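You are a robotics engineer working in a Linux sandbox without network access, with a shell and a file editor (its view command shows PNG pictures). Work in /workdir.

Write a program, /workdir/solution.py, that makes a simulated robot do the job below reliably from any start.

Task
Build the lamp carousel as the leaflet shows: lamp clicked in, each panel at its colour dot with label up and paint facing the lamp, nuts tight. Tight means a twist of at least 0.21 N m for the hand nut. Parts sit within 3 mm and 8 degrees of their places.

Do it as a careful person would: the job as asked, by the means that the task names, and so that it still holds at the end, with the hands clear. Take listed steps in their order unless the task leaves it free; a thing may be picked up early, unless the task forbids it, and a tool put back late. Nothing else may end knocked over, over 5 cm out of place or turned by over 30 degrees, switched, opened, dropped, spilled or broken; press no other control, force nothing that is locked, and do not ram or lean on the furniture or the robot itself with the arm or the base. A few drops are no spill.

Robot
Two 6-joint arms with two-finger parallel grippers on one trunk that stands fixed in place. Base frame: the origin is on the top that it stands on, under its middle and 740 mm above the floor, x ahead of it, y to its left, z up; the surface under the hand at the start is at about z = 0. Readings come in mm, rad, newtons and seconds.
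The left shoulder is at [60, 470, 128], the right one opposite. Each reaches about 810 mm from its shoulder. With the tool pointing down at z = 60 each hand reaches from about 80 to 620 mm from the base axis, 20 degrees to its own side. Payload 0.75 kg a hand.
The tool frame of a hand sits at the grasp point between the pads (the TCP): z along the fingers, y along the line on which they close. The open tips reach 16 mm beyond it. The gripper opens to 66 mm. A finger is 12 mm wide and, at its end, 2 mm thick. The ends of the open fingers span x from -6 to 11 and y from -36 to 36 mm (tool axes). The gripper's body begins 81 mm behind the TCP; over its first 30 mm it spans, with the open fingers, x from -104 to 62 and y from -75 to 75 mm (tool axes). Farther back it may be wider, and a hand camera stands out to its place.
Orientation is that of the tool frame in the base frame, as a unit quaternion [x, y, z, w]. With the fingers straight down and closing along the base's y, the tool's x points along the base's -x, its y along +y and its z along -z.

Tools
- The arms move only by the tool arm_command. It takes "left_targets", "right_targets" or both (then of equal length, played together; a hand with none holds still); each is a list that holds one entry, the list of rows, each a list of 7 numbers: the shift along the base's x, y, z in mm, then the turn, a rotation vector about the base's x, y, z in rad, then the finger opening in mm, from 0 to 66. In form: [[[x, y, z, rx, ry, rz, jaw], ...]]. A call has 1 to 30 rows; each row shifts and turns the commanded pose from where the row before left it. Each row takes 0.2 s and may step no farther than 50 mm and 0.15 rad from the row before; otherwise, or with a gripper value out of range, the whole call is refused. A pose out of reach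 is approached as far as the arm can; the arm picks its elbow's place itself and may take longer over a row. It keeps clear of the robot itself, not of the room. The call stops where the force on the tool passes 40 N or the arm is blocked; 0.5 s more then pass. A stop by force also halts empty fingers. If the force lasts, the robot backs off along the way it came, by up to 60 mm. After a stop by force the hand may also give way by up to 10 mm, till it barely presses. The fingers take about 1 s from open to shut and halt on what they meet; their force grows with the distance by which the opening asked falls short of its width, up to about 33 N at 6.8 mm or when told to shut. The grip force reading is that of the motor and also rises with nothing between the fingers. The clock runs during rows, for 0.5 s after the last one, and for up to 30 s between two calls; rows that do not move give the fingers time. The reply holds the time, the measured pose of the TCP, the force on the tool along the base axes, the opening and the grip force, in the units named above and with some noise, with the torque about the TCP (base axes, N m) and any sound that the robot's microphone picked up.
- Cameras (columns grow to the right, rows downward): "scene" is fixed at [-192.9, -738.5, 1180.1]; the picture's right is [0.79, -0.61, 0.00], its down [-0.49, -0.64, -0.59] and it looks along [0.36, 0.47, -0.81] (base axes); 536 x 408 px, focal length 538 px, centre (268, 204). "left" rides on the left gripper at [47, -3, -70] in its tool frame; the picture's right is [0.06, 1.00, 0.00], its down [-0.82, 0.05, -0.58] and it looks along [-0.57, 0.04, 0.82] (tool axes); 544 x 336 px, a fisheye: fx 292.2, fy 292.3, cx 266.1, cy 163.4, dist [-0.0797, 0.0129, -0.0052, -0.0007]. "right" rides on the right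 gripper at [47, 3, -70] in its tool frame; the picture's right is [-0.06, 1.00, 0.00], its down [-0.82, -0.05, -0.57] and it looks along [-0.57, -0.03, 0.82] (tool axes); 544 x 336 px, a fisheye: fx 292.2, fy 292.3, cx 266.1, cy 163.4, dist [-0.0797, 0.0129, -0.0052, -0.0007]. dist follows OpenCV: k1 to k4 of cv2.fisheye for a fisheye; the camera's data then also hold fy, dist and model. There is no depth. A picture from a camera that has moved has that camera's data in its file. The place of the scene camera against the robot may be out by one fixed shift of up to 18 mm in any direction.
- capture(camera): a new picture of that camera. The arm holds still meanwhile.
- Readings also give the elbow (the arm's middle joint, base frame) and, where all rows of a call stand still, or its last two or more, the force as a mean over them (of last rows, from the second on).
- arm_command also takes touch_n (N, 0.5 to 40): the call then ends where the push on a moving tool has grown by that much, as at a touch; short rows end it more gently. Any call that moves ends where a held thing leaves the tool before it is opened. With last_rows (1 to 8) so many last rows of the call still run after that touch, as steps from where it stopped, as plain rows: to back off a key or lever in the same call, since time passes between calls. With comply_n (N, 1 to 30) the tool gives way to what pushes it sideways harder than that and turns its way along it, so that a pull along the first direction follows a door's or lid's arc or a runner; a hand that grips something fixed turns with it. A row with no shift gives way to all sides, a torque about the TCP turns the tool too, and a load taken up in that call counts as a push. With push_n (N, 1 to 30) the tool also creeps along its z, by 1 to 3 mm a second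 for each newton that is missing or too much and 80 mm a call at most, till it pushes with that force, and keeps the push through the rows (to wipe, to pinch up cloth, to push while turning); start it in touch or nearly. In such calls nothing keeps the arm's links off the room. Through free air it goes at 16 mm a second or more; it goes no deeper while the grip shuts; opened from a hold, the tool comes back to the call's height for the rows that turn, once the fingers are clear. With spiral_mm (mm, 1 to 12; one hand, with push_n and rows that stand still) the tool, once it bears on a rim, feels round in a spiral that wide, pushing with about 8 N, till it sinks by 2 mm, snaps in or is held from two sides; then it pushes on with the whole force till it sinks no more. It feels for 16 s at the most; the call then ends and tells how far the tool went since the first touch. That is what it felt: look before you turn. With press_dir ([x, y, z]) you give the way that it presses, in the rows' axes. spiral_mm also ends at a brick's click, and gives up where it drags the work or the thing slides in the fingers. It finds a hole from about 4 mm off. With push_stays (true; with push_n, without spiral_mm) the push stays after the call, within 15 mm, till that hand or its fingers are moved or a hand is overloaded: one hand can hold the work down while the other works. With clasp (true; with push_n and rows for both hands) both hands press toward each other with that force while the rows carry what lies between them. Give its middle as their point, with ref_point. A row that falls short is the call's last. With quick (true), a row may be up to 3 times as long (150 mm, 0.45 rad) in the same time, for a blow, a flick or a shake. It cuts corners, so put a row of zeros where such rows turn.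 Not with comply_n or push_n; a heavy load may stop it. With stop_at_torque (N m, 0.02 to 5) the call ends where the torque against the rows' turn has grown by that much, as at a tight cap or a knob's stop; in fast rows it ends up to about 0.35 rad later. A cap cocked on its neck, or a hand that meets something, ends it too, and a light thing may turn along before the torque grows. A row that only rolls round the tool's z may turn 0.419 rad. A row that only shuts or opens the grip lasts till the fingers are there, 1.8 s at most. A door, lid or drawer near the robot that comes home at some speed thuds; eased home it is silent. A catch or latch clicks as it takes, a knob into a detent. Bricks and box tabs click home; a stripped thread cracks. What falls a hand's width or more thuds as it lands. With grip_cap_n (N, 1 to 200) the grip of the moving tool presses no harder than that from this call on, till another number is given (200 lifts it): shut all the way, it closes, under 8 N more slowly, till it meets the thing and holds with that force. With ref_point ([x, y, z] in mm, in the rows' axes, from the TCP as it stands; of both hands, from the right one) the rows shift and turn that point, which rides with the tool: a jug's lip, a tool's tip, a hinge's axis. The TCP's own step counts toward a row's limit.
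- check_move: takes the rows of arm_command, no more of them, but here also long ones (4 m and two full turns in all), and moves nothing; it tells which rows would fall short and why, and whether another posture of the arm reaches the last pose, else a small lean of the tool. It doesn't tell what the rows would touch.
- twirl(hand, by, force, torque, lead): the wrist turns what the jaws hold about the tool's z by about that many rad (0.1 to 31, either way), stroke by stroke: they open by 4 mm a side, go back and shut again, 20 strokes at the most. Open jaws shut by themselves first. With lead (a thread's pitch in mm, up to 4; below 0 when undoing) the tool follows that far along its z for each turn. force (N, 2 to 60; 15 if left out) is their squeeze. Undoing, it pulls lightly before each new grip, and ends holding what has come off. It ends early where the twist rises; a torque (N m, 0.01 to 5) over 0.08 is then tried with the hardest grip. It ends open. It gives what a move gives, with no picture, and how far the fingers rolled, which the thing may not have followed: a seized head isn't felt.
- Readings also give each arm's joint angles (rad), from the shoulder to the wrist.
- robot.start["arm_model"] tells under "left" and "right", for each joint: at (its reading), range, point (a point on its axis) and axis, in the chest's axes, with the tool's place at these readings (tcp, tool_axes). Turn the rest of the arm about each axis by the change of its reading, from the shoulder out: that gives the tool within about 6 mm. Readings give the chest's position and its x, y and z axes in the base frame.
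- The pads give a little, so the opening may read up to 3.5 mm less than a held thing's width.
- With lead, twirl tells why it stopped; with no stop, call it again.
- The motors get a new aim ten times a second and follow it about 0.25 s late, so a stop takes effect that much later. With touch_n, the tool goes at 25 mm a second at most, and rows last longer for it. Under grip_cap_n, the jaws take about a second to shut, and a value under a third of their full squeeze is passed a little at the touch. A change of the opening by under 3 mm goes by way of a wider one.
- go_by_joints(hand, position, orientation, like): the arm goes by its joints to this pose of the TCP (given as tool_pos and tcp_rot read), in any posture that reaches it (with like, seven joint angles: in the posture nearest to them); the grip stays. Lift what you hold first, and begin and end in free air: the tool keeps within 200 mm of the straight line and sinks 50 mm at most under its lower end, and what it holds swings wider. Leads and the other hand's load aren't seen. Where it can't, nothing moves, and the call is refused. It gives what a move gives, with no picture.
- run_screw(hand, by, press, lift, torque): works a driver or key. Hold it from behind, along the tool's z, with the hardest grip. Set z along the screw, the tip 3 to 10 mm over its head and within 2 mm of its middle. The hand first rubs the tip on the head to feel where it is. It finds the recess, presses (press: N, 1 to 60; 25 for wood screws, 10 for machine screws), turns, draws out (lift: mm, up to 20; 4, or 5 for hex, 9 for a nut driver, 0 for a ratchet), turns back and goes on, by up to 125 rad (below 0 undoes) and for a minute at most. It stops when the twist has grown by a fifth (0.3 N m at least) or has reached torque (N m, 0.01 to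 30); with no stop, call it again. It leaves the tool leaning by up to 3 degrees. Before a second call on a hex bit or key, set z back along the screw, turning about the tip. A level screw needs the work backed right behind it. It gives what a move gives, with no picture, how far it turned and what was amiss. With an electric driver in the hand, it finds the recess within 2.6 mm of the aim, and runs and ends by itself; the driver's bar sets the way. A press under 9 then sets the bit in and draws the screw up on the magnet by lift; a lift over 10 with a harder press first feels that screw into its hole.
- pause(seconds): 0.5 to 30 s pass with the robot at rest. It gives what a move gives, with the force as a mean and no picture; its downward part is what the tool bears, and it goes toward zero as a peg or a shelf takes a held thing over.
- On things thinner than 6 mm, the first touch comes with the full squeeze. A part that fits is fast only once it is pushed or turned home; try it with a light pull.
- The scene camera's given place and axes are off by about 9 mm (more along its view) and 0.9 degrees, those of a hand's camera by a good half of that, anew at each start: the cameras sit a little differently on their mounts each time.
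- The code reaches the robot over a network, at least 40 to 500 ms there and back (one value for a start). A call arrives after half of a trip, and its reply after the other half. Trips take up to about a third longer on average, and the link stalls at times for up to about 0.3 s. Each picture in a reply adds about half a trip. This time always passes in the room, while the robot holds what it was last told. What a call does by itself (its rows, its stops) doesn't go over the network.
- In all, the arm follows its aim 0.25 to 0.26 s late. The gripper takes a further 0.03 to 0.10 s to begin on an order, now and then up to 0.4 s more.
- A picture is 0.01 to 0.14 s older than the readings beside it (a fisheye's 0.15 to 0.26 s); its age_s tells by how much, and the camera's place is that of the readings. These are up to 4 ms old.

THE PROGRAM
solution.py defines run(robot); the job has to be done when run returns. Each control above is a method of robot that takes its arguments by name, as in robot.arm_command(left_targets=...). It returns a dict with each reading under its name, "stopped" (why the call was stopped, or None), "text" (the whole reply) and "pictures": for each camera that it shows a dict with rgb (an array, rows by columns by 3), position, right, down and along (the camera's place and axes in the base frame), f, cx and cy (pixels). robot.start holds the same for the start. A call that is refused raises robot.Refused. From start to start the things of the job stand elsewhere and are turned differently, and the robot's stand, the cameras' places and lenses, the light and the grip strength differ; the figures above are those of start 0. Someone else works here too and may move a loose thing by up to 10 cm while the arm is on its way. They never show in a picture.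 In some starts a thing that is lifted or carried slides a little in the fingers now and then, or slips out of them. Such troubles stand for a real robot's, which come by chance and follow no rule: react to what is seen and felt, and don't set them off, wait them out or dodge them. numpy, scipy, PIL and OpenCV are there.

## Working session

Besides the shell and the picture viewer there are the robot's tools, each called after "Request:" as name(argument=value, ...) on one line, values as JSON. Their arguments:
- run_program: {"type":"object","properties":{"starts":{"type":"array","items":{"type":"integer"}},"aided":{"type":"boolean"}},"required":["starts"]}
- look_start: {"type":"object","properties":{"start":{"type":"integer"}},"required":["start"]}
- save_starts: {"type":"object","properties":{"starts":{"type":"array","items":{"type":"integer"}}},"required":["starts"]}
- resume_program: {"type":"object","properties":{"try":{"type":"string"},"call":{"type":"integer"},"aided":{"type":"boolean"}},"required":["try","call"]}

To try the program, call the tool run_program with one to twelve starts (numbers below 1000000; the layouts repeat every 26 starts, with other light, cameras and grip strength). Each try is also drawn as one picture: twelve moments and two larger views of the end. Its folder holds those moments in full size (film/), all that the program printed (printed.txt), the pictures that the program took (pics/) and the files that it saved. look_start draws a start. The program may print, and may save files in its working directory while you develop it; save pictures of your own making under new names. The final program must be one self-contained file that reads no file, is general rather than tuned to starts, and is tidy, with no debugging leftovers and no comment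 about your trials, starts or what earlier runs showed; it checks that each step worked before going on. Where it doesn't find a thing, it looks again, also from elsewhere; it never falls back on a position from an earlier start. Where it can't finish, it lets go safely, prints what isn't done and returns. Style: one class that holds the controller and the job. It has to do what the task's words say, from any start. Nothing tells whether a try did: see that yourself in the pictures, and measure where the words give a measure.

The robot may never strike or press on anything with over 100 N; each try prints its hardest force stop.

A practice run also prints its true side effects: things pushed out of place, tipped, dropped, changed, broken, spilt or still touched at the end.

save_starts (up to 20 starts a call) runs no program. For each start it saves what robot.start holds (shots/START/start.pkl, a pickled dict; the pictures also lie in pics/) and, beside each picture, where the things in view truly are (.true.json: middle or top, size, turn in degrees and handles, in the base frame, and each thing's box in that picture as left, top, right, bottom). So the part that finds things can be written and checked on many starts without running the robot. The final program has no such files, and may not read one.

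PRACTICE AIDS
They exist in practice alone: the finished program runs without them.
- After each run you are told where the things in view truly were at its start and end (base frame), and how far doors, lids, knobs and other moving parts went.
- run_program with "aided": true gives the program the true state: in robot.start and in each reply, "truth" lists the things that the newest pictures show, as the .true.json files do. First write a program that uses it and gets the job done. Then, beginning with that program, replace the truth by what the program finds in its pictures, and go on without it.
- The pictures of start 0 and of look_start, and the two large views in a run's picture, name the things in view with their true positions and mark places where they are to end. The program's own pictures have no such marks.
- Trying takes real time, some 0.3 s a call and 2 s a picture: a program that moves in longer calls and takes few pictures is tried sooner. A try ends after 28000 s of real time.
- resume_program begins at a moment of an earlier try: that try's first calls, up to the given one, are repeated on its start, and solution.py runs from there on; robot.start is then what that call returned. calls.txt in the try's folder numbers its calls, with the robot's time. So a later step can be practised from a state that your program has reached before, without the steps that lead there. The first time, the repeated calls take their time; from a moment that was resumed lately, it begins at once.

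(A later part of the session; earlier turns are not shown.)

```bash
cd /workdir && cat src/b_vision.py
```

```text
# ---------------------------------------------------------------- edges in pictures

# A cue is a mix of red, green and blue that is higher on a thing than beside it. An edge names two, and either may show.
MIXES = {"light": (1 / 3, 1 / 3, 1 / 3), "dark": (-1 / 3, -1 / 3, -1 / 3), "warm": (0.7, 0, -0.7), "blue": (-0.5, -0.5, 1),
         "red": (0.7, -0.7, 0), "not mat": (1, -2, 1), "tint": (-1.5, -0.5, 2), "vivid": (0, 0, 0), "dull": (0, 0, 0)}
CUES = list(MIXES)
EITHER = ("light", "dark")


def edge_points(points, along, outward, cue):
    """Rows of a point, the way of its edge, the way off the thing, and two cues."""
    cues = [CUES.index(name) for name in ((cue, cue) if isinstance(cue, str) else cue)]
    return np.hstack([np.broadcast_to(part, (len(points), np.shape(part)[-1])) for part in (points, along, outward, cues)])


def line(start, end, outward, cue, count, trim=0.06):
    start, way = np.array(start, float), np.subtract(end, start)
    return edge_points(start + np.linspace(trim, 1 - trim, count)[:, None] * way, unit(way), np.array(outward), cue)


def rim(radius, height, cue, count, centre=(0, 0)):
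    """A level circle with the thing inside it, or with a negative radius the edge of a hole."""
    outward = spin(2, np.arange(count) * 2 * np.pi / count)[:, :3, 0]
    return edge_points(np.r_[centre, height] + radius * outward, np.cross(Z, outward), outward, cue)


def facing(edges, eye):
    """Which of the edges have their outward side turned to the eye."""
    return ((eye - edges[:, :3]) * edges[:, 6:9]).sum(1) > 0


def flanks(eye, radius, bottom, top, cue, count):
    """The two sides of an upright cylinder's outline."""
    if length(eye[:2]) < 1.05 * radius:
        return np.zeros((0, 11))
    turn = np.arccos(radius / length(eye[:2]))
    ways = [spin(2, heading(eye) + side * turn)[:3, 0] for side in (-1, 1)]
    return np.vstack([line(radius * way + bottom * Z, radius * way + top * Z, way, cue, count) for way in ways])


def end_arc(eye, radius, height, up, cue, count):
    """The part of a cylinder's top (up = 1) or bottom (up = -1) rim that belongs to its outline."""
    edges = rim(radius, height, cue, count)
    edges = edges[facing(edges, eye) != (up * (eye[2] - height) > 0)]
    edges[:, 6:9] += up * Z
    return edges


def drum_outline(eye, radius, bottom, top, cue, around, along):
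    return np.vstack([flanks(eye, radius, bottom, top, cue, along), end_arc(eye, radius, top, 1, cue, around),
                      end_arc(eye, radius, bottom, -1, cue, around)])


def box_outline(eye, solid, cue, spacing):
    local, axes, out = apply(inverse(solid.frame), eye), np.eye(3), []
    for k, a, b in product(range(3), (-1, 1), (-1, 1)):
        i, j = (k + 1) % 3, (k + 2) % 3
        if (a * local[i] > solid.half[i]) != (b * local[j] > solid.half[j]):
            outward, along = a * axes[i] + b * axes[j], axes[k] * solid.half[k]
            middle, count = outward * solid.half, int(2 * solid.half[k] / spacing) + 2
            out.append(line(middle - along, middle + along, outward, cue, count, 0.6 / count))
    return moved(solid.frame, np.vstack(out + [np.zeros((0, 11))]))


def moved(frame, edges):
    turn = frame[:3, :3].T
    return np.hstack([apply(frame, edges[:, :3]), edges[:, 3:6] @ turn, edges[:, 6:9] @ turn, edges[:, 9:]])


def project(lens, points):
    """Pixels of points that are given in a fisheye camera's frame."""
    aside = np.maximum(length(points[..., :2]), 1e-9)
    angle = np.arctan2(aside, points[..., 2])
    scale = angle * np.polyval([*lens["dist"][::-1], 1], np.minimum(angle, 1.3) ** 2) / aside
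    return points[..., :2] * scale[..., None] * (lens["f"], lens["fy"]) + (lens["cx"], lens["cy"])


def develop(picture):
    """A picture with the planes of all cues and their slopes at two degrees of blur."""
    rgb = cv2.GaussianBlur(picture["rgb"].astype(np.float32), (0, 0), 0.6)
    planes = np.tensordot(np.array(list(MIXES.values()), np.float32), rgb, (1, 2))
    planes[CUES.index("vivid")] = np.ptp(rgb, axis=2)
    planes[CUES.index("dull")] = -np.ptp(rgb, axis=2)
    slopes = {}
    for blur in (2.2, 1.0):
        soft = [cv2.GaussianBlur(plane, (0, 0), blur) for plane in planes]
        slopes[blur] = np.array([cv2.Sobel(s, -1, 1, 0) + 1j * cv2.Sobel(s, -1, 0, 1) for s in soft], np.complex64) * (blur / 50)
    rows, columns = np.indices(rgb.shape[:2])
    free = np.hypot(columns - picture["cx"], rows - picture["cy"]) < 278
    free[:3] = free[-3:] = free[:, :3] = free[:, -3:] = False
    return Record(lens=picture, rgb=rgb, planes=planes, slopes=slopes, free=free)


def in_view(shot, pixels):
    height, width = shot.free.shape
    column, row = np.moveaxis(np.clip(np.round(pixels), 0, (width - 1, height - 1)).astype(int), -1, 0)
    return shot.free[row, column]


def edge_geometry(shot, edges, frame):
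    """The pixels of edge points, their outward normals there, and how the pixels move with a twist of the thing."""
    points = apply(frame, edges[:, :3])
    pixels = project(shot.lens, points)
    slope = np.stack([(project(shot.lens, points + 0.05 * axis) - pixels) / 0.05 for axis in frame[:3, :3].T], -1)
    along = unit((slope @ edges[:, 3:6, None])[..., 0])
    normals = along[:, ::-1] * (1, -1)
    normals *= np.where(((slope @ edges[:, 6:9, None])[..., 0] * normals).sum(1) < 0, -1, 1)[:, None]
    return pixels, normals, np.concatenate([slope, np.cross(edges[:, None, :3], slope)], 2)


def edge_offsets(shot, edges, pixels, normals, reach):
    """How far along its normal the best edge lies from each point, and how strong it is."""
    steps = np.arange(-reach - 1, reach + 1.1, 0.5)
    spots = pixels[:, None] + steps[:, None] * normals[:, None]
    height, width = shot.free.shape
    falls = []
    for cue in edges[:, 9:].T:
        profile = 0
        for aside in (-1, 0, 1):
            at = np.clip(spots + aside * normals[:, None, ::-1] * (1, -1), 0, (width - 1, height - 1))
            at[..., 1] += cue[:, None] * height
            profile += cv2.remap(shot.planes.reshape(-1, width), at.astype(np.float32), None, cv2.INTER_LINEAR) / 3
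        falls.append(profile[:, :-2] - profile[:, 2:])
    fall, steps = np.maximum(*falls), steps[1:-1]
    peaks = (fall[:, 1:-1] >= fall[:, 2:]) & (fall[:, 1:-1] > fall[:, :-2])
    worth = peaks * np.sqrt(np.maximum(fall[:, 1:-1], 0)) * np.exp(-0.5 * (steps[1:-1] / reach) ** 2)
    best, each = worth.argmax(1) + 1, np.arange(len(edges))
    before, peak, after = (fall[each, best + k] for k in (-1, 0, 1))
    offsets = steps[best] + np.clip(0.25 * (before - after) / np.minimum(before - 2 * peak + after, -1e-6), -0.5, 0.5)
    return offsets, np.clip((peak - 2.5) / 5, 0, 1) * (worth.max(1) > 0)


def rough_matches(shot, edges, frame, prior, rng):
    """A few likely twists of a thing, found by trying many that the prior allows."""
    edges = edges[np.unique(np.linspace(0, len(edges) - 1, 130).astype(int))]
    pixels, normals, slope = edge_geometry(shot, edges, frame)
    root = np.linalg.cholesky(prior)
    slope = (slope @ root).reshape(-1, 6)
    metric = slope.T @ slope / len(edges)
    spread = np.sqrt(np.trace(metric))
    if spread < 1:
        return [np.zeros(6)]
    height, width = shot.free.shape
    inward = -(normals[:, 0] - 1j * normals[:, 1])
    tries = rng.normal(size=(int(np.clip(25 * spread ** 2, 400, 5000)), 6)) * 1.3
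    stages = ((2.2, 3.0), (2.2, 2.0), (2.2, 1.2), (1.0, 0.8), (1.0, 0.5), (1.0, 0))
    for blur, step in stages[0 if spread > 4 else 2:]:
        spots = pixels + (tries @ slope.T).reshape(len(tries), -1, 2)
        column, row = np.moveaxis(np.clip(spots + 0.5, 0, (width - 1, height - 1)).astype(int), -1, 0)
        answer = np.maximum(*[(shot.slopes[blur][cue, row, column] * inward).real for cue in edges[:, 9:].T.astype(int)])
        score = 60 * (answer / (1 + abs(answer)) * shot.free[row, column]).mean(1) - 0.5 * (tries ** 2).sum(1)
        tries, kept = tries[np.argsort(-score)], []
        while len(tries) and len(kept) < (12 if step > 1 else 4):
            kept.append(tries[0])
            apart = tries - tries[0]
            tries = tries[(apart @ metric * apart).sum(1) > max(step, 1.3) ** 2]
        if step:
            jitter = np.linalg.cholesky(np.linalg.inv(metric / step ** 2 + 3 * np.eye(6)))
            tries = np.vstack([kept, np.repeat(kept, 600 // len(kept), 0) + rng.normal(size=(600 // len(kept) * len(kept), 6)) @ jitter.T * 0.7])
    return [root @ twist for twist in kept[:3]]


def fine_match(shot, edges, frame, prior, twist, reaches):
    """The twist that lays the edges best on the picture, what the picture says about it, and the share that fits."""
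    belief = np.linalg.inv(prior)
    for reach in reaches:
        pixels, normals, slope = edge_geometry(shot, edges, frame @ from_twist(twist))
        offsets, strength = edge_offsets(shot, edges, pixels, normals, reach)
        strength = strength * in_view(shot, pixels)
        slope, step = (normals[:, None] @ slope)[:, 0], np.zeros(6)
        for _ in range(3):
            miss = offsets - slope @ step
            weight = strength / (1 + (miss / (0.4 * reach)) ** 2) ** 2 / 0.35 ** 2 * min(1, 6 / np.sqrt(len(edges)))
            news = slope.T @ (slope * weight[:, None])
            step = np.linalg.solve(news + belief, slope.T @ (weight * offsets) - belief @ twist)
        twist = twist + step
    fits = strength * np.exp(-(miss / 1.1) ** 4)
    return Record(twist=twist, news=news, fits=fits, share=fits.mean(), surprise=twist @ belief @ twist)
```

```bash
cd /workdir && cat src/c_parts.py
```

```text
# ---------------------------------------------------------------- the parts
# A part's frame lies at the middle of its underside. The base's x points to the yellow dot, a panel's x out of its back.

PLATE, SOCKET_TOP, HOLDER_TOP, ROD_TOP = 12.0, 26.0, 28.0, 153.0
COLOURS = ("yellow", "blue", "orange", "green", "purple", "red")
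SLOTS = {colour: spin(2, k * 60 * DEG) @ shift(78, 0, PLATE) for k, colour in enumerate(COLOURS)}
RODS = [spin(2, angle * DEG) @ shift(94, 0, 0) for angle in (30, 150, 270)]
HOLDER = box((-5.45, 5.45), (-28.9, 28.9), (0, HOLDER_TOP - PLATE))
RACK_SLOTS = [shift(x, y, 8) for x, y in product((-38, 38), (62, 0, -62))]
RACK_PEGS = [shift(0, y, 6) for y in (78, 26, -26, -78)]
SOLIDS = {
    "base": [drum(107, 0, PLATE), drum(20, PLATE, 20), drum(11.75, PLATE, SOCKET_TOP),
             *(placed(slot, [HOLDER])[0] for slot in SLOTS.values()), *(placed(rod, [drum(4, PLATE, ROD_TOP)])[0] for rod in RODS)],
    "panel rack": [box((-55, 55), (-98, 98), (0, 8)), *(placed(slot, [HOLDER])[0] for slot in RACK_SLOTS)],
    "lamp rack": [box((-25, 25), (-102, 102), (0, 6)), *placed(RACK_PEGS[0], [drum(9, 0, 14)])],
    "lamp": [drum(3, 0, 126), drum(7, 14, 112)],
    "narrow tube": [drum(15, 0, 114)],
    "wide tube": [drum(23.5, 0, 114)],
    "lid": [drum(20, 0, 7), drum(25, 7, 17)],
    "panel": [box((-1.5, 1.5), (-25, 25), (0, 120))],
    "spacer": [drum(7, 0, 122)],
    "ring": [placed(spin(2, k * 30 * DEG), [box((66, 102), (-20, 20), (0, 6))])[0] for k in range(12)],
    "nut": [drum(14, 0, 16)],
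}


def base_edges(eye):
    out = [rim(107, PLATE, "not mat", 72), rim(11.75, SOCKET_TOP, "light", 24), rim(-4.1, SOCKET_TOP - 1, "light", 12),
           end_arc(eye, 19.9, 20, 1, "dark", 30)]
    for slot in SLOTS.values():
        local = apply(inverse(slot), eye)
        holder = box_outline(local, HOLDER, "dark", 5)
        edges = [holder[holder[:, 2] > 4], rim(8.25, 0, "vivid", 16, (18, 0))]
        for side in (-1, 1):
            if -side * local[0] > -0.3 * local[2] and abs(local[0]) < 0.9 * local[2]:
                edges.append(line((side * 2.6, -22, 13.9), (side * 2.6, 22, 13.9), side * X, "dark", 8))
        out.append(moved(slot, np.vstack(edges)))
    return np.vstack(out)


def panel_rack_edges(eye):
    return box_outline(eye, SOLIDS["panel rack"][0], "dark", 5)


def lamp_rack_edges(eye):
    return box_outline(eye, SOLIDS["lamp rack"][0], "dark", 5)


def lamp_edges(eye):
    return np.vstack([flanks(eye, 3, 113, 125, "warm", 6), end_arc(eye, 3, 126, 1, "warm", 10),
                      flanks(eye, 3, 1, 13, "warm", 6), end_arc(eye, 3, 0, -1, "warm", 10),
                      flanks(eye, 6, 31, 95, ("not mat", "light"), 20),
                      drum_outline(eye, 7, 96, 112, EITHER, 14, 5), drum_outline(eye, 7, 14, 30, EITHER, 14, 5)])


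def narrow_tube_edges(eye):
    return drum_outline(eye, 15, 0, 114, "tint", 40, 26)


def wide_tube_edges(eye):
    return drum_outline(eye, 23.5, 0, 114, "warm", 48, 26)


def lid_edges(eye):
    return np.vstack([rim(25, 17, "light", 60), rim(-5.2, 17, "light", 16)])


def panel_edges(eye):
    edges = box_outline(eye, SOLIDS["panel"][0], EITHER, 4)
    if eye[0] < -0.15 * length(eye - 60 * Z):
        edges[edges[:, 2] < 98, 9:] = CUES.index("vivid")
    return edges


def spacer_edges(eye):
    return drum_outline(eye, 7, 0, 122, "blue", 24, 28)


def ring_edges(eye):
    inner = rim(-66, 6, "red", 60)
    inner[facing(inner, eye), 2] = 0
    return np.vstack([drum_outline(eye, 104, 0, 6, "red", 90, 0), inner, *(rim(-5, 5, "red", 14, rod[:2, 3]) for rod in RODS)])


def nut_edges(eye):
    return drum_outline(eye, 13, 6, 16, "dark", 48, 0)


def finger_edges(opening):
    out = []
    for side in (-1, 1):
        back, front, far, side_low, side_high = np.array(
            [(-2, -0.08, 16), (7.8, -0.04, 16), (-20.6, 5.1, -35), (7.8, 1.9, 16), (18.9, 26.3, -40)]) * (1, side, 1) + side * opening / 2 * Y
        out += [line(back, far, -X, "dark", 24), line(back, front, Z, "dark", 8, 0.2), line(side_low, side_high, (1, 0.3 * side, 0.3), "dark", 20)]
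    return np.vstack(out)


EDGES = {"base": base_edges, "panel rack": panel_rack_edges, "lamp rack": lamp_rack_edges, "lamp": lamp_edges,
         "narrow tube": narrow_tube_edges, "wide tube": wide_tube_edges, "lid": lid_edges, "panel": panel_edges,
         "spacer": spacer_edges, "ring": ring_edges, "nut": nut_edges}
ROBOT_SOLIDS = [drum(55, 0, 60), drum(38, 0, 120), *placed(shift(0, 0, 100) @ spin(1, -18 * DEG), [drum(30, 0, 700)]),
                *(solid for place in SHOULDER.values() for solid in placed(shift(*place[:2], 0), [drum(112, 0, 22), drum(76, 0, 190)]))]
```

```bash
cd /workdir && cat src/d_core.py
```

```text
class Builder:
    """Keeps track of the arms and the parts, moves the arms, and does the job."""

    def __init__(self, robot):
        self.robot, self.rng = robot, np.random.default_rng(0)
        self.cov, self.things, self.arms = np.zeros((0, 0)), [], {}
        self.walls = [box((-150, 620), (-620, 420), (0, 150))]
        for side in SHOULDER:
            tool = self.tool_reading(robot.start, side)
            joints = solve_joints(side, tool)[0]
            arm = self.arms[side] = Record(
                kind="hand", name=side, index=self.new_states(ARM_SIGMA), errors=np.zeros(30), joints=joints, way=np.zeros(6),
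                command=tool, lag=np.c_[np.zeros(6), FRICTION], lag_cov=np.zeros((6, 2, 2)) + np.diag([0.008, 0.002]) ** 2,
                opening=robot.start[side + "_width"], jaw=66.0, held=None,
                mount=inverse(tool) @ self.camera_reading(robot.start["pictures"][side]))
            arm.camera = Record(kind="camera", parent=arm, local=arm.mount, index=self.new_states(MOUNT_SIGMA))
        self.left, self.right = self.arms.values()

    # ------------------------------------------------------------ what is believed

    def new_states(self, sigma):
        count = len(self.cov)
        self.cov = np.pad(self.cov, (0, len(sigma)))
        self.cov[count:, count:] = np.diag(np.square(sigma))
        return slice(count, len(self.cov))

    def add(self, kind, local, sigma, parent=None, name=None):
        thing = Record(kind=kind, name=name or kind, parent=parent, local=local, index=self.new_states(sigma))
        self.things.append(thing)
        return thing

    def assume(self, thing, parent, local, sigma):
        """Forgets what was known of a thing's pose and gives it a new one."""
        thing.parent, thing.local = parent, local
        self.cov[thing.index] = self.cov[:, thing.index] = 0
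        self.loosen(thing, sigma)

    def loosen(self, thing, sigma):
        self.cov[thing.index, thing.index] += np.diag(np.square(sigma))

    def attach(self, thing, parent):
        """Lets a thing ride with another one from now on."""
        frame, slopes = self.frame(thing), self.relative_slopes(thing, parent)
        thing.parent, thing.local = parent, inverse(self.frame(parent)) @ frame
        self.cov[thing.index] = slopes @ self.cov
        self.cov[:, thing.index] = self.cov @ slopes.T

    def frame(self, thing):
        if thing is None:
            return np.eye(4)
        if thing.kind == "hand":
            return chain(thing.name, thing.joints, thing.errors, thing.way)[-1]
        return self.frame(thing.parent) @ thing.local

    def relative(self, thing, other):
        return inverse(self.frame(other)) @ self.frame(thing)

    def slopes(self, thing):
        """How each error in the filter twists a thing, in the robot's base frame."""
        if thing is None:
            return np.zeros((6, len(self.cov)))
        if thing.kind == "hand":
            frames, out = chain(thing.name, thing.joints, thing.errors, thing.way), self.slopes(None)
            turns = joint_twists(frames)
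            out[:, thing.index] = np.hstack([adjoint(frames[0]), turns, turns * thing.way, adjoint(frames[2])[:, :3],
                                             adjoint(frames[3])[:, :3], adjoint(frames[7])])
            return out
        out = self.slopes(thing.parent)
        out[:, thing.index] += adjoint(self.frame(thing))
        return out

    def relative_slopes(self, thing, other):
        return adjoint(inverse(self.frame(thing))) @ (self.slopes(thing) - self.slopes(other))

    def doubt(self, thing, other):
        """The covariance of a thing's pose against another's, in the thing's axes."""
        slopes = self.relative_slopes(thing, other)
        out = slopes @ self.cov @ slopes.T
        return (out + out.T) / 2 + np.diag(np.repeat([0.1, 0.001], 3) ** 2)

    def correct(self, thing, other, twist, news):
        """Takes in a finding, with information news, that has moved a thing by this twist against another."""
        prior, goal = self.doubt(thing, other), self.relative(thing, other) @ from_twist(twist)
        gain = np.linalg.solve(prior, self.relative_slopes(thing, other) @ self.cov).T
        for share in (1, 0.7):
            change = gain @ to_twist(inverse(self.relative(thing, other)) @ goal) * share
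            for arm in self.arms.values():
                arm.errors = arm.errors + change[arm.index]
            for each in self.things + [self.left.camera, self.right.camera]:
                each.local = each.local @ from_twist(change[each.index])
            if length(twist[3:]) < 0.01:
                break
        self.cov -= gain @ (prior - np.linalg.inv(np.linalg.inv(prior) + news)) @ gain.T
        self.cov = (self.cov + self.cov.T) / 2

    def constrain(self, thing, other, twist, slopes, sigma):
        """Takes in that these measures of a thing's twist against another should come out as those of the twist given."""
        weighted = np.atleast_2d(slopes) / np.reshape(sigma, (-1, 1))
        news = weighted.T @ weighted
        self.correct(thing, other, np.linalg.solve(np.linalg.inv(self.doubt(thing, other)) + news, news @ twist), news)

    def solids(self, skip=(), cameras=False):
        """Everything that takes up room, in the base frame; for cameras, everything that hides something."""
        out = [] if cameras else ROBOT_SOLIDS + self.walls
        for thing in self.things:
            if not any(thing is each for each in skip):
                out += placed(self.frame(thing), SOLIDS[thing.kind])
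        for arm in self.arms.values():
            if not any(arm is each for each in skip):
                frames = chain(arm.name, arm.joints, arm.errors)
                out += placed(frames[7], hand_solids(arm.opening) + finger_solids(arm.opening)) + placed(frames[3], [drum(48, -40, 340)])
        return out

    # ------------------------------------------------------------ seeing

    @staticmethod
    def camera_reading(picture):
        axes = np.array([picture["right"], picture["down"], picture["along"]]).T
        return pose(Rotation.from_matrix(axes).as_matrix(), picture["position"])

    def snap(self, arm):
        """A picture from a hand's camera, with the fingers masked."""
        picture = self.robot.capture(camera=arm.name)["pictures"][arm.name]
        arm.joints = solve_joints(arm.name, self.camera_reading(picture) @ inverse(arm.mount))[0]
        return self.prepare(arm, picture)

    def prepare(self, arm, picture):
        shot = develop(picture)
        shot.arm = arm
        if arm.held is None and arm.opening > 15:
            self.see(shot, arm, 0.6)
        shot.free &= ~self.finger_mask(shot, arm.opening)
        return shot

    def finger_mask(self, shot, opening):
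        mask, back = np.zeros(shot.free.shape, np.uint8), inverse(shot.arm.camera.local)
        for side in (-1, 1):
            corners = np.array([(-28, 7.2, -55), (-11.3, 2.5, -9.5), (-2, 0, 16), (7.8, 0, 16), (7.8, 1.9, 16), (13.4, 14.1, -12), (17.5, 23.3, -33)])
            outline = project(shot.lens, apply(back, (corners + opening / 2 * Y) * (1, side, 1)))
            border = shot.lens["cx"] + side * 400
            cv2.fillPoly(mask, [np.round(np.vstack([outline, (border, outline[-1, 1] - 28), (border, 500)])).astype(np.int32)], 1)
        return cv2.dilate(mask, np.ones((9, 9), np.uint8)) > 0

    def visible_edges(self, thing, camera, others):
        """The edges of a thing that a camera at this pose would have in its line of sight."""
        frame = self.frame(thing)
        eye = apply(inverse(frame), camera[:3, 3])
        edges = EDGES[thing.kind](eye)
        own = hidden(eye, edges[:, :3], SOLIDS[thing.kind], -2.2)
        return edges[~(own | hidden(camera[:3, 3], apply(frame, edges[:, :3]), others, 0.8))]

    def match(self, shot, thing):
        """The best match of a thing's edges in a picture, or None if too little of it is in view."""
        camera = shot.arm.camera
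        frame, prior = self.relative(thing, camera), self.doubt(thing, camera)
        if thing.kind == "hand":
            edges = finger_edges(thing.opening)
        else:
            edges = self.visible_edges(thing, self.frame(camera), self.solids((thing, shot.arm), cameras=True))
        edges = edges[in_view(shot, project(shot.lens, apply(frame, edges[:, :3])))]
        if len(edges) < 12:
            return None
        tries = [fine_match(shot, edges, frame, prior, twist, (3, 2, 2)) for twist in rough_matches(shot, edges, frame, prior, self.rng)]
        best = max(tries, key=lambda found: 60 * found.share - 0.5 * found.surprise)
        best.edges = edges
        return best

    def see(self, shot, thing, least=0.5):
        """Corrects the filter by a thing in a picture. Tells whether it was found, or None if it is out of view."""
        found = self.match(shot, thing)
        if found is None:
            return None
        if found.share < least or found.surprise > 30:
            return False
        self.correct(thing, shot.arm.camera, found.twist, found.news)
        return True

    # ------------------------------------------------------------ moving

    @staticmethod
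    def tool_reading(reply, side):
        return pose(Rotation.from_quat(reply[side + "_tcp_rot"]).as_matrix(), reply[side + "_tool_pos"])

    def read(self, reply):
        """Takes in the readings. The farther an arm has moved, the less is known of its remaining error."""
        self.reply = reply
        for arm in self.arms.values():
            joints = solve_joints(arm.name, self.tool_reading(reply, arm.name))[0]
            travel = length((joints - arm.joints) * (1.5, 1.5, 1, 1, 1, 0.4))
            arm.joints, arm.opening = joints, reply[arm.name + "_width"]
            if travel > 0.004:
                keep, drift = np.exp(-0.02 - travel / 0.6), slice(arm.index.start + DRIFT.start, arm.index.stop)
                arm.errors[DRIFT] *= keep
                self.cov[drift] *= keep
                self.cov[:, drift] *= keep
                self.cov[drift, drift] += np.diag(ARM_SIGMA[DRIFT] ** 2) * (1 - keep ** 2)

    def send(self, arm, commands, free=True, **options):
        """Commands a hand through these poses. In free air the outcome teaches the joints' friction."""
        for first in range(0, len(commands), 30):
            path = np.concatenate([[arm.command], commands[first:first + 30]])
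            turns = Rotation.from_matrix(path[1:, :3, :3] @ np.swapaxes(path[:-1, :3, :3], 1, 2)).as_rotvec()
            rows = np.c_[np.diff(path[:, :3, 3], axis=0), turns.round(7), np.full(len(turns), arm.jaw)]
            before = arm.joints
            reply = self.robot.arm_command(**{arm.name + "_targets": [rows.tolist()]}, **options)
            arm.command = path[-1]
            self.read(reply)
            if reply["stopped"] or any("out of reach" in key for key in reply):
                self.resync(arm)
                raise RuntimeError(f"the {arm.name} arm stopped: {reply['stopped'] or 'out of reach'}")
            self.learn_friction(arm, before, solve_joints(arm.name, path)[0], turns.any(), free)

    def learn_friction(self, arm, joints, aims, turned, free):
        """Each joint trails its aim by a bias and by the width of its friction, in the direction it last moved."""
        start, rests = joints, aims - droop(arm.name, aims) - arm.lag[:, 0]
        for rest in rests[1:]:
            ahead = np.clip(joints, rest - arm.lag[:, 1], rest + arm.lag[:, 1])
            arm.way, joints = np.clip(arm.way + (ahead - joints) / 0.002, -1, 1), ahead
        travel = length(aims[-1, :3] - aims[0, :3])
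        arm.lag_cov += np.diag([0.0004 ** 2 + turned * 0.003 ** 2 + (0.006 * travel) ** 2, 0.0001 ** 2 + (0.002 * travel) ** 2])
        lead = rests[-1] - arm.joints
        taut = (abs(rests[-1] - joints) > arm.lag[:, 1] - 0.001) & (abs(joints - start) > 0.001)
        way = np.where(taut, np.sign(rests[-1] - joints), np.sign(arm.joints - joints) * (abs(arm.joints - joints) > 0.003))
        way = np.where((way == 0) & (abs(lead) > arm.lag[:, 1]), np.sign(lead), way)
        for k in np.flatnonzero(way * free):
            slope = np.array([1, way[k]])
            gain = arm.lag_cov[k] @ slope / (slope @ arm.lag_cov[k] @ slope + 0.0015 ** 2)
            arm.lag[k] += gain * (lead[k] - way[k] * arm.lag[k, 1])
            arm.lag_cov[k] -= np.outer(gain, slope @ arm.lag_cov[k])
        arm.lag[:, 1] = np.clip(arm.lag[:, 1], 0.4 * FRICTION, 2 * FRICTION)

    def resync(self, arm):
        """After a stop the robot's own command is no longer known; it is taken to lie where the arm rests."""
        arm.command = chain(arm.name, arm.joints + droop(arm.name, arm.joints))[-1]
        arm.lag[:, 0] = 0
        arm.lag_cov[:, 0, 0] += 0.01 ** 2

    def slide(self, arm, way, point=(0, 0, 0), pace=12.0, free=True, **options):
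        """Shifts a point of the tool frame along a straight line, without turning, making up for the joints' friction."""
        count = max(2, int(np.ceil(length(way) / pace)))
        command, joints, commands = arm.command, arm.joints, []
        start = apply(self.frame(arm), point)
        for share in np.arange(1, count + 1) / count:
            frames = chain(arm.name, joints, arm.errors, arm.way)
            place, twists = apply(frames[-1], point), joint_twists(frames)
            effect = twists[:3] + np.cross(twists[3:].T, place).T
            step = way / count
            for _ in range(2):
                command = pose(place=step) @ command
                aims = solve_joints(arm.name, pose(place=np.vstack([np.zeros(3), 0.01 * np.eye(3)])) @ command)[0]
                rest, slope = aims[0] - droop(arm.name, aims[0]) - arm.lag[:, 0] - joints, (aims[1:] - aims[0]).T / 0.01
                step = np.zeros(3)
                for _ in range(60):
                    lead = rest + slope @ step
                    change = lead - np.clip(lead, -arm.lag[:, 1], arm.lag[:, 1])
                    miss = start + share * way - place - effect @ change
                    if miss @ miss < 0.1 ** 2:
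                        break
                    step = np.clip(step + 0.7 * miss, -20, 20)
            command, joints = pose(place=step) @ command, joints + change
            commands.append(command)
        self.send(arm, commands + [command], free, **options)

    def push(self, arm, way, pace=3.0):
        """Shifts only the command, so that the arm presses with about a newton for each mm that it can't follow."""
        count = max(1, int(np.ceil(length(way) / pace)))
        self.send(arm, [pose(place=way * (k + 1) / count) @ arm.command for k in range(count)], free=False)

    def settle(self, arm, goal, point=(0, 0, 0), within=0.5, tries=5):
        """Brings a point of the tool frame to a place. The height counts less."""
        for _ in range(tries):
            miss = goal - apply(self.frame(arm), point)
            if length(miss * (1, 1, 0.3)) < within:
                break
            self.slide(arm, miss, point)

    def set_jaw(self, arm, jaw, force=200):
        arm.jaw = float(np.clip(jaw, 0, 66))
        self.send(arm, [arm.command], free=False, grip_cap_n=force)

    def joints_for(self, arm, tools):
        """The joint readings at which the hand truly has these poses, and how far from its limits the arm is then."""
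        guess = tools
        for _ in range(3):
            joints = solve_joints(arm.name, guess)[0]
            guess = tools @ inverse(chain(arm.name, joints, arm.errors)[-1]) @ chain(arm.name, joints)[-1]
        joints, stretch = solve_joints(arm.name, guess)
        return joints, np.minimum(stretch - 4, 100 * np.minimum(joints - JOINT_LOW, JOINT_HIGH - joints).min(-1))

    def room(self, arm, joints, solids, opening=None, load=None):
        """The least gap between a hand, with its forearm and the balls that it carries, and the solids."""
        opening = arm.opening if opening is None else opening
        own = np.vstack([finger_balls(opening), balls(hand_solids(opening))] + ([] if load is None else [load]))
        frames = chain(arm.name, joints, arm.errors)
        centres = np.concatenate([apply(frames[7], own[:, :3]), apply(frames[3], np.outer((150, 200, 250, 300), Z))], -2)
        return clearance(centres, np.r_[own[:, 3], [45] * 4], solids)

    def travel(self, arm, tool):
        """Takes a hand to a pose through free air, around whatever is in the way."""
        goal, margin = self.joints_for(arm, tool)
        if margin < -3:
            raise RuntimeError(f"the {arm.name} arm can't reach there")
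        path = self.route(arm, arm.joints, goal)
        if path is None:
            raise RuntimeError(f"the {arm.name} arm has no free way")
        steps = []
        for a, b in zip(path, path[1:]):
            fine = np.linspace(a, b, 60)
            tools = chain(arm.name, fine)[-1]
            turns = Rotation.from_matrix(tools[1:, :3, :3] @ np.swapaxes(tools[:-1, :3, :3], 1, 2)).magnitude()
            effort = np.r_[0, np.cumsum(np.maximum(length(np.diff(tools[:, :3, 3], axis=0)) / 30, turns / 0.1))] + np.arange(60) * 1e-6
            count = int(effort[-1]) + 3
            done = np.cumsum(np.minimum(1, (np.minimum(np.arange(count), np.arange(count)[::-1]) + 1) / 2.5))
            leg = np.interp(done / done[-1] * effort[-1], effort, np.linspace(0, 1, 60))[:, None] * (b - a) + a
            steps.append(leg + droop(arm.name, leg) + arm.lag[:, 0] + arm.lag[:, 1] * np.clip((b - a) / 0.004, -1, 1))
        self.send(arm, chain(arm.name, np.vstack(steps + [steps[-1][-1:]]))[-1])

    def route(self, arm, start, goal):
        """The shortest free chain of straight legs in joint space, with up to two corners."""
        solids = self.solids((arm, arm.held))
        load = balls(placed(arm.held.local, SOLIDS[arm.held.kind])) if arm.held else None
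        ends = np.array([start, goal])
        end_places, end_room = chain(arm.name, ends, arm.errors)[-1][:, :3, 3], self.room(arm, ends, solids, load=load)

        def span(a, b):
            return length((a - b) * (550, 500, 400, 250, 250, 90))

        def clear(joints):
            tools = chain(arm.name, joints, arm.errors)[-1]
            need = np.minimum(22, (end_room - 1.5 + 0.2 * length(tools[:, None, :3, 3] - end_places)).min(1))
            return (self.room(arm, joints, solids, load=load) > need) & (tools[:, 2, 2] < -0.3)

        def leg_is_clear(a, b):
            joints = np.linspace(a, b, int(span(a, b) / 9) + 3)
            return clear(joints[2::5]).all() and clear(joints).all()

        if leg_is_clear(start, goal):
            return ends
        corners = []
        for end, other in (ends, ends[::-1]):
            lifts = self.rng.uniform((0, -0.5, -0.6), (1, 1, 0.6), (80, 3)) * np.linspace(0.05, 0.9, 80)[:, None]
            tries = end + lifts[:, :2] @ np.array([(0, -1, 0.3, 0, 0.4, 0), (0, 0, 0.6, 0, -0.4, 0)])
            tries += (other - end) * self.rng.uniform(0, 0.5, (80, 1)) ** 2 + lifts[:, 2:] * self.rng.normal(size=(80, 6)) * (0.5, 0, 0, 0.3, 0.5, 0.3)
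            tries = np.clip(tries, JOINT_LOW + (0, 0, 0.3, 0, 0, 0), JOINT_HIGH)
            tries = tries[clear(tries)]
            corners.append([end])
            for corner in tries[np.argsort(span(tries, end))]:
                if len(corners[-1]) < 9 and span(corner, corners[-1][-1]) > 8 * len(corners[-1]) and leg_is_clear(end, corner):
                    corners[-1].append(corner)
        for a, b in sorted(product(*corners), key=lambda pair: span(start, pair[0]) + span(*pair) + span(pair[1], goal))[1:]:
            if leg_is_clear(a, b):
                return [start] + [corner for corner in (a, b) if min(span(corner, ends)) > 0] + [goal]
        return None
```

```bash
cd /workdir && cat src/x_dev.py; cat tools/build.py; cat tools/rect.py; cat tools/mont.py
```

```text
# ================= dev harness
import pickle, time, os, traceback, copy
cv2.setNumThreads(1)
np.set_printoptions(precision=2, suppress=True, linewidth=220)


class Tap:
    def __init__(s, robot):
        s.r = robot; s.start = robot.start; s.Refused = getattr(robot, 'Refused', KeyError); s.n = 0; s.log = []; s.truth = {}; s.t = 0

    def __getattr__(s, name):
        if name.startswith('_'): raise AttributeError(name)
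        def call(**k):
            r = getattr(s.r, name)(**k); s.n += 1; s.t = r.get('time_s', s.t)
            s.log.append((s.n, name, k, {a: b for a, b in r.items() if a != 'pictures'}))
            if 'truth' in r and name == 'capture': s.truth = r['truth']
            return r
        return call


def overlay(shot, marks, sc=2):
    im = cv2.resize(shot.lens['rgb'][:, :, ::-1], None, fx=sc, fy=sc, interpolation=cv2.INTER_CUBIC).copy()
    for name, uv, fits in marks:
        for p, f in zip(uv, fits):
            cv2.circle(im, tuple(np.round(((p + 0.5) * sc - 0.5) * 16).astype(int)), 14, (0, 255, 0) if f > .5 else (255, 0, 255), -1, cv2.LINE_AA, 4)
    return cv2.rotate(im, cv2.ROTATE_180)


class Dev(Builder):
    quiet = False; files = True

    def __init__(s, robot):
        s.out = open('dev.txt', 'a') if s.files else None; s.shot = None
        Builder.__init__(s, robot if isinstance(robot, Tap) else Tap(robot))

    def note(s, *a):
        t = f'[{s.robot.n} {s.robot.t:.0f}s cpu{time.process_time():.0f}] ' + ' '.join(str(x) for x in a)
        if s.out: s.out.write(t + '\n'); s.out.flush()
        elif not s.quiet: print(t)

    def state(s):
        return {k: v for k, v in s.__dict__.items() if k not in ('robot', 'out', 'shot')}

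    def flush_shot(s):
        if s.shot is not None and s.files:
            os.makedirs('ov', exist_ok=True); cv2.imwrite(f'ov/{s.shot.n:04d}.jpg', overlay(s.shot, s.shot.marks), [1, 88])
        s.shot = None

    def prepare(s, arm, picture):
        s.flush_shot()
        if s.files:
            os.makedirs('st', exist_ok=True); pickle.dump((s.state(), arm.name, picture), open(f'st/{s.robot.n:04d}.pkl', 'wb'))
        shot = Builder.prepare(s, arm, picture); s.mark(shot); return shot

    def mark(s, shot):
        if not hasattr(shot, 'marks'): shot.marks = []; shot.n = s.robot.n; s.shot = shot

    def match(s, shot, thing, *a, **k):
        s.mark(shot); fr = s.relative(thing, shot.arm.camera); sg = np.sqrt(np.diag(s.doubt(thing, shot.arm.camera)))
        f = Builder.match(s, shot, thing, *a, **k)
        if f is not None:
            shot.marks.append((thing.name, project(shot.lens, apply(fr @ from_twist(f.twist), f.edges[:, :3])), f.fits))
            if thing.kind != 'hand' or f.share < 0.8:
                s.note(f'  {shot.arm.name[0]} sees {thing.name} n{len(f.edges)} sh{f.share:.2f} sur{f.surprise:.1f}', f.twist[:3].round(1), (f.twist[3:] / DEG).round(1), 'sg', sg[:3].round(1), (sg[3:] / DEG).round(1))
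        else: s.note(f'  {shot.arm.name[0]} no view of {thing.name}')
        return f

    def from_truth(s, truth):
        tr = {}
        for t in (truth['things'] if isinstance(truth, dict) else truth): tr.setdefault(t['name'], []).append(t)
        at = lambda t, a=0, z=0: shift(t['centre'][0], t['centre'][1], z) @ spin(2, (t['yaw'] + a) * DEG)
        flat = lambda d, a: (d, d, 0.02, 1e-4, 1e-4, a * DEG)
        s.base = s.add('base', at(tr['carousel base'][0], 90), flat(2, 1))
        P = np.array([tr[c + ' exposure panel'][0]['centre'] for c in ('yellow', 'blue', 'purple', 'orange') if c + ' exposure panel' in tr])
        t = tr['red exposure panel'][0]; s.panel_rack = s.add('panel rack', at(t, 90) @ shift(-38, 0, 0), flat(3, 1))
        s.panels = {c: s.add('panel', sl, (0.7, 0.8, 0.1, 0.01, 0.03, 0.015), s.panel_rack, c + ' panel') for c, sl in zip(('yellow', 'green', 'blue', 'purple', 'red', 'orange'), RACK_SLOTS)}
        s.lamp_rack = s.add('lamp rack', at(tr['xenon lamp'][0], 90) @ shift(0, -78, 0), flat(2, 1))
        s.lamp = s.add('lamp', RACK_PEGS[0], (0.5, 0.5, 0.1, 0.015, 0.015, 1e-4), s.lamp_rack)
        s.spacers = [s.add('spacer', p, (0.5, 0.5, 0.1, 0.01, 0.01, 1e-4), s.lamp_rack) for p in RACK_PEGS[1:]]
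        s.narrow = s.add('narrow tube', at(tr['narrow filter tube'][0]), flat(2, 0.01))
        s.wide = s.add('wide tube', at(tr['wide filter tube'][0]), flat(2, 0.01))
        s.lid = s.add('lid', at(tr['filter lid'][0]), flat(2, 0.01))
        s.ring = s.add('ring', at(tr['top ring'][0], 90, 14), flat(2, 1))
        s.nuts = [s.add('nut', at(t), flat(2, 0.01)) for t in tr.get('hand nut', [])]
        s.walls = []
import sys,glob
# usage: build.py [devjob.py] -> solution.py ; also tmp/sol.py for import
src=''.join(open(f).read() for f in sorted(glob.glob('/workdir/src/[a-m]_*.py')))
open('/workdir/tools/sol.py','w').write(src+open('/workdir/src/x_dev.py').read())
if len(sys.argv)>1 and sys.argv[1]!='lib':
    src='import os\nos.environ["OMP_NUM_THREADS"]=os.environ["OPENBLAS_NUM_THREADS"]="1"\n'+src+open('/workdir/src/x_dev.py').read()+open(sys.argv[1]).read()
if sys.argv[1:]!=['lib']: open('/workdir/solution.py','w').write(src)
from sol import *
def rect(b,shot,thing,origin,u,v,ur,vr,sc=6,grid=5,gamma=1.0):
    us=np.arange(ur[0],ur[1],1/sc); vs=np.arange(vr[1],vr[0],-1/sc); U,V=np.meshgrid(us,vs)
    P=np.array(origin)+U[...,None]*u+V[...,None]*v
    uv=project(shot.lens,apply(b.relative(thing,shot.arm.camera),P.reshape(-1,3))).reshape(U.shape+(2,)).astype('f')
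    im=cv2.remap(shot.lens['rgb'][:,:,::-1].copy(),uv,None,cv2.INTER_CUBIC); im=(255*(im/255)**gamma).astype(np.uint8); o=im.copy()
    for a in range(int(np.ceil(ur[0]/grid))*grid,int(ur[1])+1,grid):
        x=int((a-ur[0])*sc); cv2.line(o,(x,0),(x,len(vs)),(0,255,255) if a%(2*grid)==0 else (255,255,0),1)
    for a in range(int(np.ceil(vr[0]/grid))*grid,int(vr[1])+1,grid):
        y=int((vr[1]-a)*sc); cv2.line(o,(0,y),(len(us),y),(0,255,255) if a%(2*grid)==0 else (255,255,0),1)
    im=cv2.addWeighted(im,0.8,o,0.2,0)
    for a in range(int(np.ceil(vr[0]/grid/2))*grid*2,int(vr[1])+1,2*grid): cv2.putText(im,str(a),(0,int((vr[1]-a)*sc)+4),0,0.4,(0,0,255),1)
    for a in range(int(np.ceil(ur[0]/grid/2))*grid*2,int(ur[1])+1,2*grid): cv2.putText(im,str(a),(int((a-ur[0])*sc)-6,10),0,0.4,(0,0,255),1)
    return im
def side(b,shot,thing,ur,vr,**k):
    eye=b.relative(shot.arm.camera,thing)[:3,3]; u=unit(np.cross(Z,eye))
    return rect(b,shot,thing,[0,0,0],u,Z,ur,vr,**k)
def hcat(ims):
    h=max(i.shape[0] for i in ims); return np.hstack([np.pad(i,((0,h-i.shape[0]),(0,4),(0,0))) for i in ims])
def vcat(ims):
    w=max(i.shape[1] for i in ims); return np.vstack([np.pad(i,((0,4),(0,w-i.shape[1]),(0,0))) for i in ims])
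import sys,cv2,numpy as np
def mont(files,out,cols=3,scale=1.0,rot=False,labels=None):
    ims=[cv2.imread(f) if isinstance(f,str) else f for f in files]
    if rot: ims=[cv2.rotate(i,cv2.ROTATE_180) for i in ims]
    ims=[cv2.resize(i,None,fx=scale,fy=scale,interpolation=cv2.INTER_CUBIC if scale>1 else cv2.INTER_AREA) for i in ims]
    h=max(i.shape[0] for i in ims); w=max(i.shape[1] for i in ims)
    rows=(len(ims)+cols-1)//cols
    M=np.zeros((rows*h,cols*w,3),np.uint8)
    for k,i in enumerate(ims):
        r,c=divmod(k,cols); M[r*h:r*h+i.shape[0],c*w:c*w+i.shape[1]]=i
        lab=labels[k] if labels else (files[k][-28:] if isinstance(files[k],str) else str(k))
        cv2.putText(M,lab,(c*w+4,r*h+14),cv2.FONT_HERSHEY_SIMPLEX,0.45,(0,0,0),3)
        cv2.putText(M,lab,(c*w+4,r*h+14),cv2.FONT_HERSHEY_SIMPLEX,0.45,(0,255,255),1)
    cv2.imwrite(out,M)
if __name__=='__main__':
    out=sys.argv[1]; cols=int(sys.argv[2]); scale=float(sys.argv[3]); rot=sys.argv[4]=='1'
    mont(sys.argv[5:],out,cols,scale,rot)
```

View /workdir/start0/pics/000_scene.png

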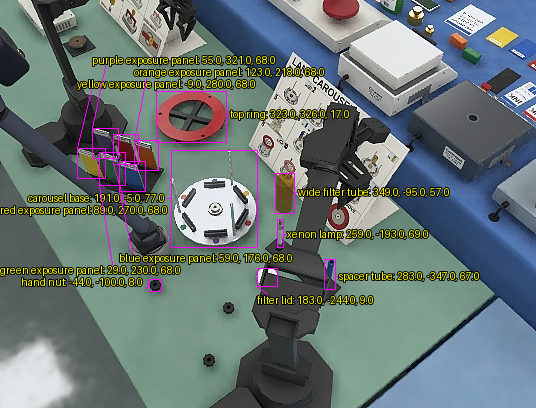

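```bash
cd /workdir && cat tmp/r6.py; cat tmp/a.py; ls shots/10 shots/10/pics runs/006_start10 runs/006_start10/pics | head -120; cat shots/10/pics/*scene.true.json | head -80
```

```text
import sys,os; os.environ['OMP_NUM_THREADS']='1'; sys.path.insert(0,'tools')
from rect import *; from mont import mont
Dev.files=False
st=pickle.load(open('shots/10/start.pkl','rb'))
import json
log=pickle.load(open('runs/006_start10/log.pkl','rb'))
b=Dev(Record(start=st)); b.from_truth(json.load(open('shots/10/pics/000_scene.true.json'))); b.quiet=True
for h,a in b.arms.items(): sh=b.prepare(a,st['pictures'][h])
S={}
for i,(n,kw,r) in enumerate(log):
    if n!='capture': 
        if 'left_tool_pos' in r: b.read(r)
        continue
    a=b.arms[kw['camera']]; pic=r['pictures'][a.name]; a.joints=solve_joints(a.name,b.camera_reading(pic)@inverse(a.mount))[0]
    sh=b.prepare(a,pic)
    for t in [b.base,b.lid,b.ring,b.wide,*b.spacers,b.lamp,*b.nuts,b.narrow]+([b.panel_rack,b.lamp_rack,*b.panels.values()] if len(sys.argv)>1 else []): b.see(sh,t)
    c=copy.copy(b); c.__dict__=copy.deepcopy(b.state()); sh.arm=c.arms[a.name]; S[i+1]=(c,sh)
print(list(S)); pickle.dump({k:(c.__dict__,s) for k,(c,s) in S.items()},open('tmp/S.pkl','wb'))
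import sys,os; sys.path.insert(0,'tools')
from rect import *
S=pickle.load(open('tmp/S.pkl','rb'))
def get(k):
    b=Dev.__new__(Dev); b.__dict__=S[k][0]; return b,S[k][1]
r=[]
for k in(45,49,71,75): b,s=get(k); r.append(side(b,s,b.lamp,(-16,16),(-8,132)))
b,s=get(63); c=[side(b,s,b.lid,(-32,32),(-15,32))]
b,s=get(61); c.append(rect(b,s,b.lid,[0,0,17],X,Y,(-32,32),(-30,30)))
b,s=get(57); c.append(rect(b,s,b.spacers[2],[0,0,122],X,Y,(-12,12),(-9,9),sc=12))
r.append(vcat(c))
b,s=get(67); c=[rect(b,s,b.nuts[0],[0,0,16],X,Y,(-20,20),(-20,20),sc=10,gamma=.5)]
b,s=get(71); c.append(rect(b,s,b.wide,[0,0,114],X,Y,(-30,30),(-30,30)))
r.append(vcat(c))
cv2.imwrite('tmp/m.png',hcat(r))
runs/006_start10:
calls.txt
film
film.png
log.pkl
pics
printed.txt
solution.py

runs/006_start10/pics:
000_left.json
000_left.png
000_right.json
000_right.png
000_scene.json
000_scene.png
002_left.json
002_left.png
004_left.json
004_left.png
007_left.json
007_left.png
009_left.json
009_left.png
011_left.json
011_left.png
014_left.json
014_left.png
020_left.json
020_left.png
025_left.json
025_left.png
030_left.json
030_left.png
035_left.json
035_left.png
040_left.json
040_left.png
045_left.json
045_left.png
049_left.json
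049_left.png
054_right.json
054_right.png
059_right.json
059_right.png
064_right.json
064_right.png
068_right.json
068_right.png
073_right.json
073_right.png
076_right.json
076_right.png
081_right.json
081_right.png
085_right.json
085_right.png
090_right.json
090_right.png
095_right.json
095_right.png
097_right.json
097_right.png
099_right.json
099_right.png

shots/10:
pics
start.pkl

shots/10/pics:
000_left.json
000_left.png
000_left.true.json
000_right.json
000_right.png
000_right.true.json
000_scene.json
000_scene.png
000_scene.true.json
{"time_s": 0.0, "things": [{"name": "carousel base", "centre": [285.0, 0.0, 77.0], "size": [216.0, 216.0, 153.0], "yaw": -90.0, "tilt": 0, "foot_top_z": [0.0, 153.0], "box": [183, 142, 263, 224]}, {"name": "red exposure panel", "centre": [210.0, 282.0, 68.0], "size": [50.0, 3.0, 120.0], "yaw": -68.0, "tilt": 2, "foot_top_z": [8.0, 128.0], "box": [152, 120, 171, 154]}, {"name": "yellow exposure panel", "centre": [116.0, 311.0, 68.0], "size": [50.0, 3.0, 120.0], "yaw": -68.0, "tilt": 2, "foot_top_z": [8.0, 128.0], "box": [117, 124, 138, 159]}, {"name": "blue exposure panel", "centre": [162.0, 196.0, 68.0], "size": [50.0, 3.0, 120.0], "yaw": -68.0, "tilt": 2, "foot_top_z": [8.0, 128.0], "box": [144, 140, 166, 176]}, {"name": "orange exposure panel", "centre": [233.0, 225.0, 68.0], "size": [50.0, 3.0, 120.0], "yaw": -68.0, "tilt": 2, "foot_top_z": [8.0, 128.0], "box": [166, 127, 185, 162]}, {"name": "green exposure panel", "centre": [143.0, 255.0, 68.0], "size": [50.0, 3.0, 120.0], "yaw": -68.0, "tilt": 2, "foot_top_z": [8.0, 128.0], "box": [133, 130, 152, 167]}, {"name": "purple exposure panel", "centre": [186.0, 339.0, 68.0], "size": [50.0, 3.0, 120.0], "yaw": -68.0, "tilt": 2, "foot_top_z": [8.0, 128.0], "box": [138, 112, 158, 147]}, {"name":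 "narrow filter tube", "centre": [458.0, -107.0, 57.0], "size": [30.0, 30.0, 114.0], "yaw": -32.0, "tilt": 0, "foot_top_z": [0.0, 114.0]}, {"name": "wide filter tube", "centre": [278.0, -231.0, 57.0], "size": [47.0, 47.0, 114.0], "yaw": 157.0, "tilt": 0, "foot_top_z": [0.0, 114.0]}, {"name": "filter lid", "centre": [297.0, -370.0, 9.0], "size": [50.0, 50.0, 17.0], "yaw": -53.0, "tilt": 0, "foot_top_z": [0.0, 17.0], "box": [295, 297, 318, 320]}, {"name": "spacer tube", "centre": [423.0, -257.0, 67.0], "size": [14.0, 14.0, 122.0], "yaw": -111.0, "tilt": 0, "foot_top_z": [6.0, 128.0], "box": [320, 214, 332, 252]}, {"name": "spacer tube", "centre": [404.0, -306.0, 67.0], "size": [14.0, 14.0, 122.0], "yaw": -111.0, "tilt": 0, "foot_top_z": [6.0, 128.0], "box": [326, 232, 339, 269]}, {"name": "spacer tube", "centre": [386.0, -354.0, 67.0], "size": [14.0, 14.0, 122.0], "yaw": -111.0, "tilt": 0, "foot_top_z": [6.0, 128.0], "box": [332, 251, 347, 289]}, {"name": "top ring", "centre": [435.0, 285.0, 17.0], "size": [208.0, 208.0, 6.0], "yaw": -89.0, "tilt": 0, "foot_top_z": [14.0, 20.0], "box": [199, 113, 262, 152]}, {"name": "xenon lamp", "centre": [441.0, -208.0, 69.0], "size": [14.0, 14.0, 126.0], "yaw": -111.0, "tilt": 0, "foot_top_z": [6.0, 132.0], "box": [316, 203, 326, 232]}, {"name": "hand nut", "centre": [257.0, -155.0, 8.0], "size": [28.0, 28.0, 16.0], "yaw": -57.0, "tilt": 0, "foot_top_z": [0.0, 16.0]}]}
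```

```bash
cd /workdir && python3 tools/mont.py tmp/m.png 3 1.0 1 runs/006_start10/pics/0{20,25,30,35,40,45,49,54,59,64,73,81}_*.png
```

```text
(no output)
```

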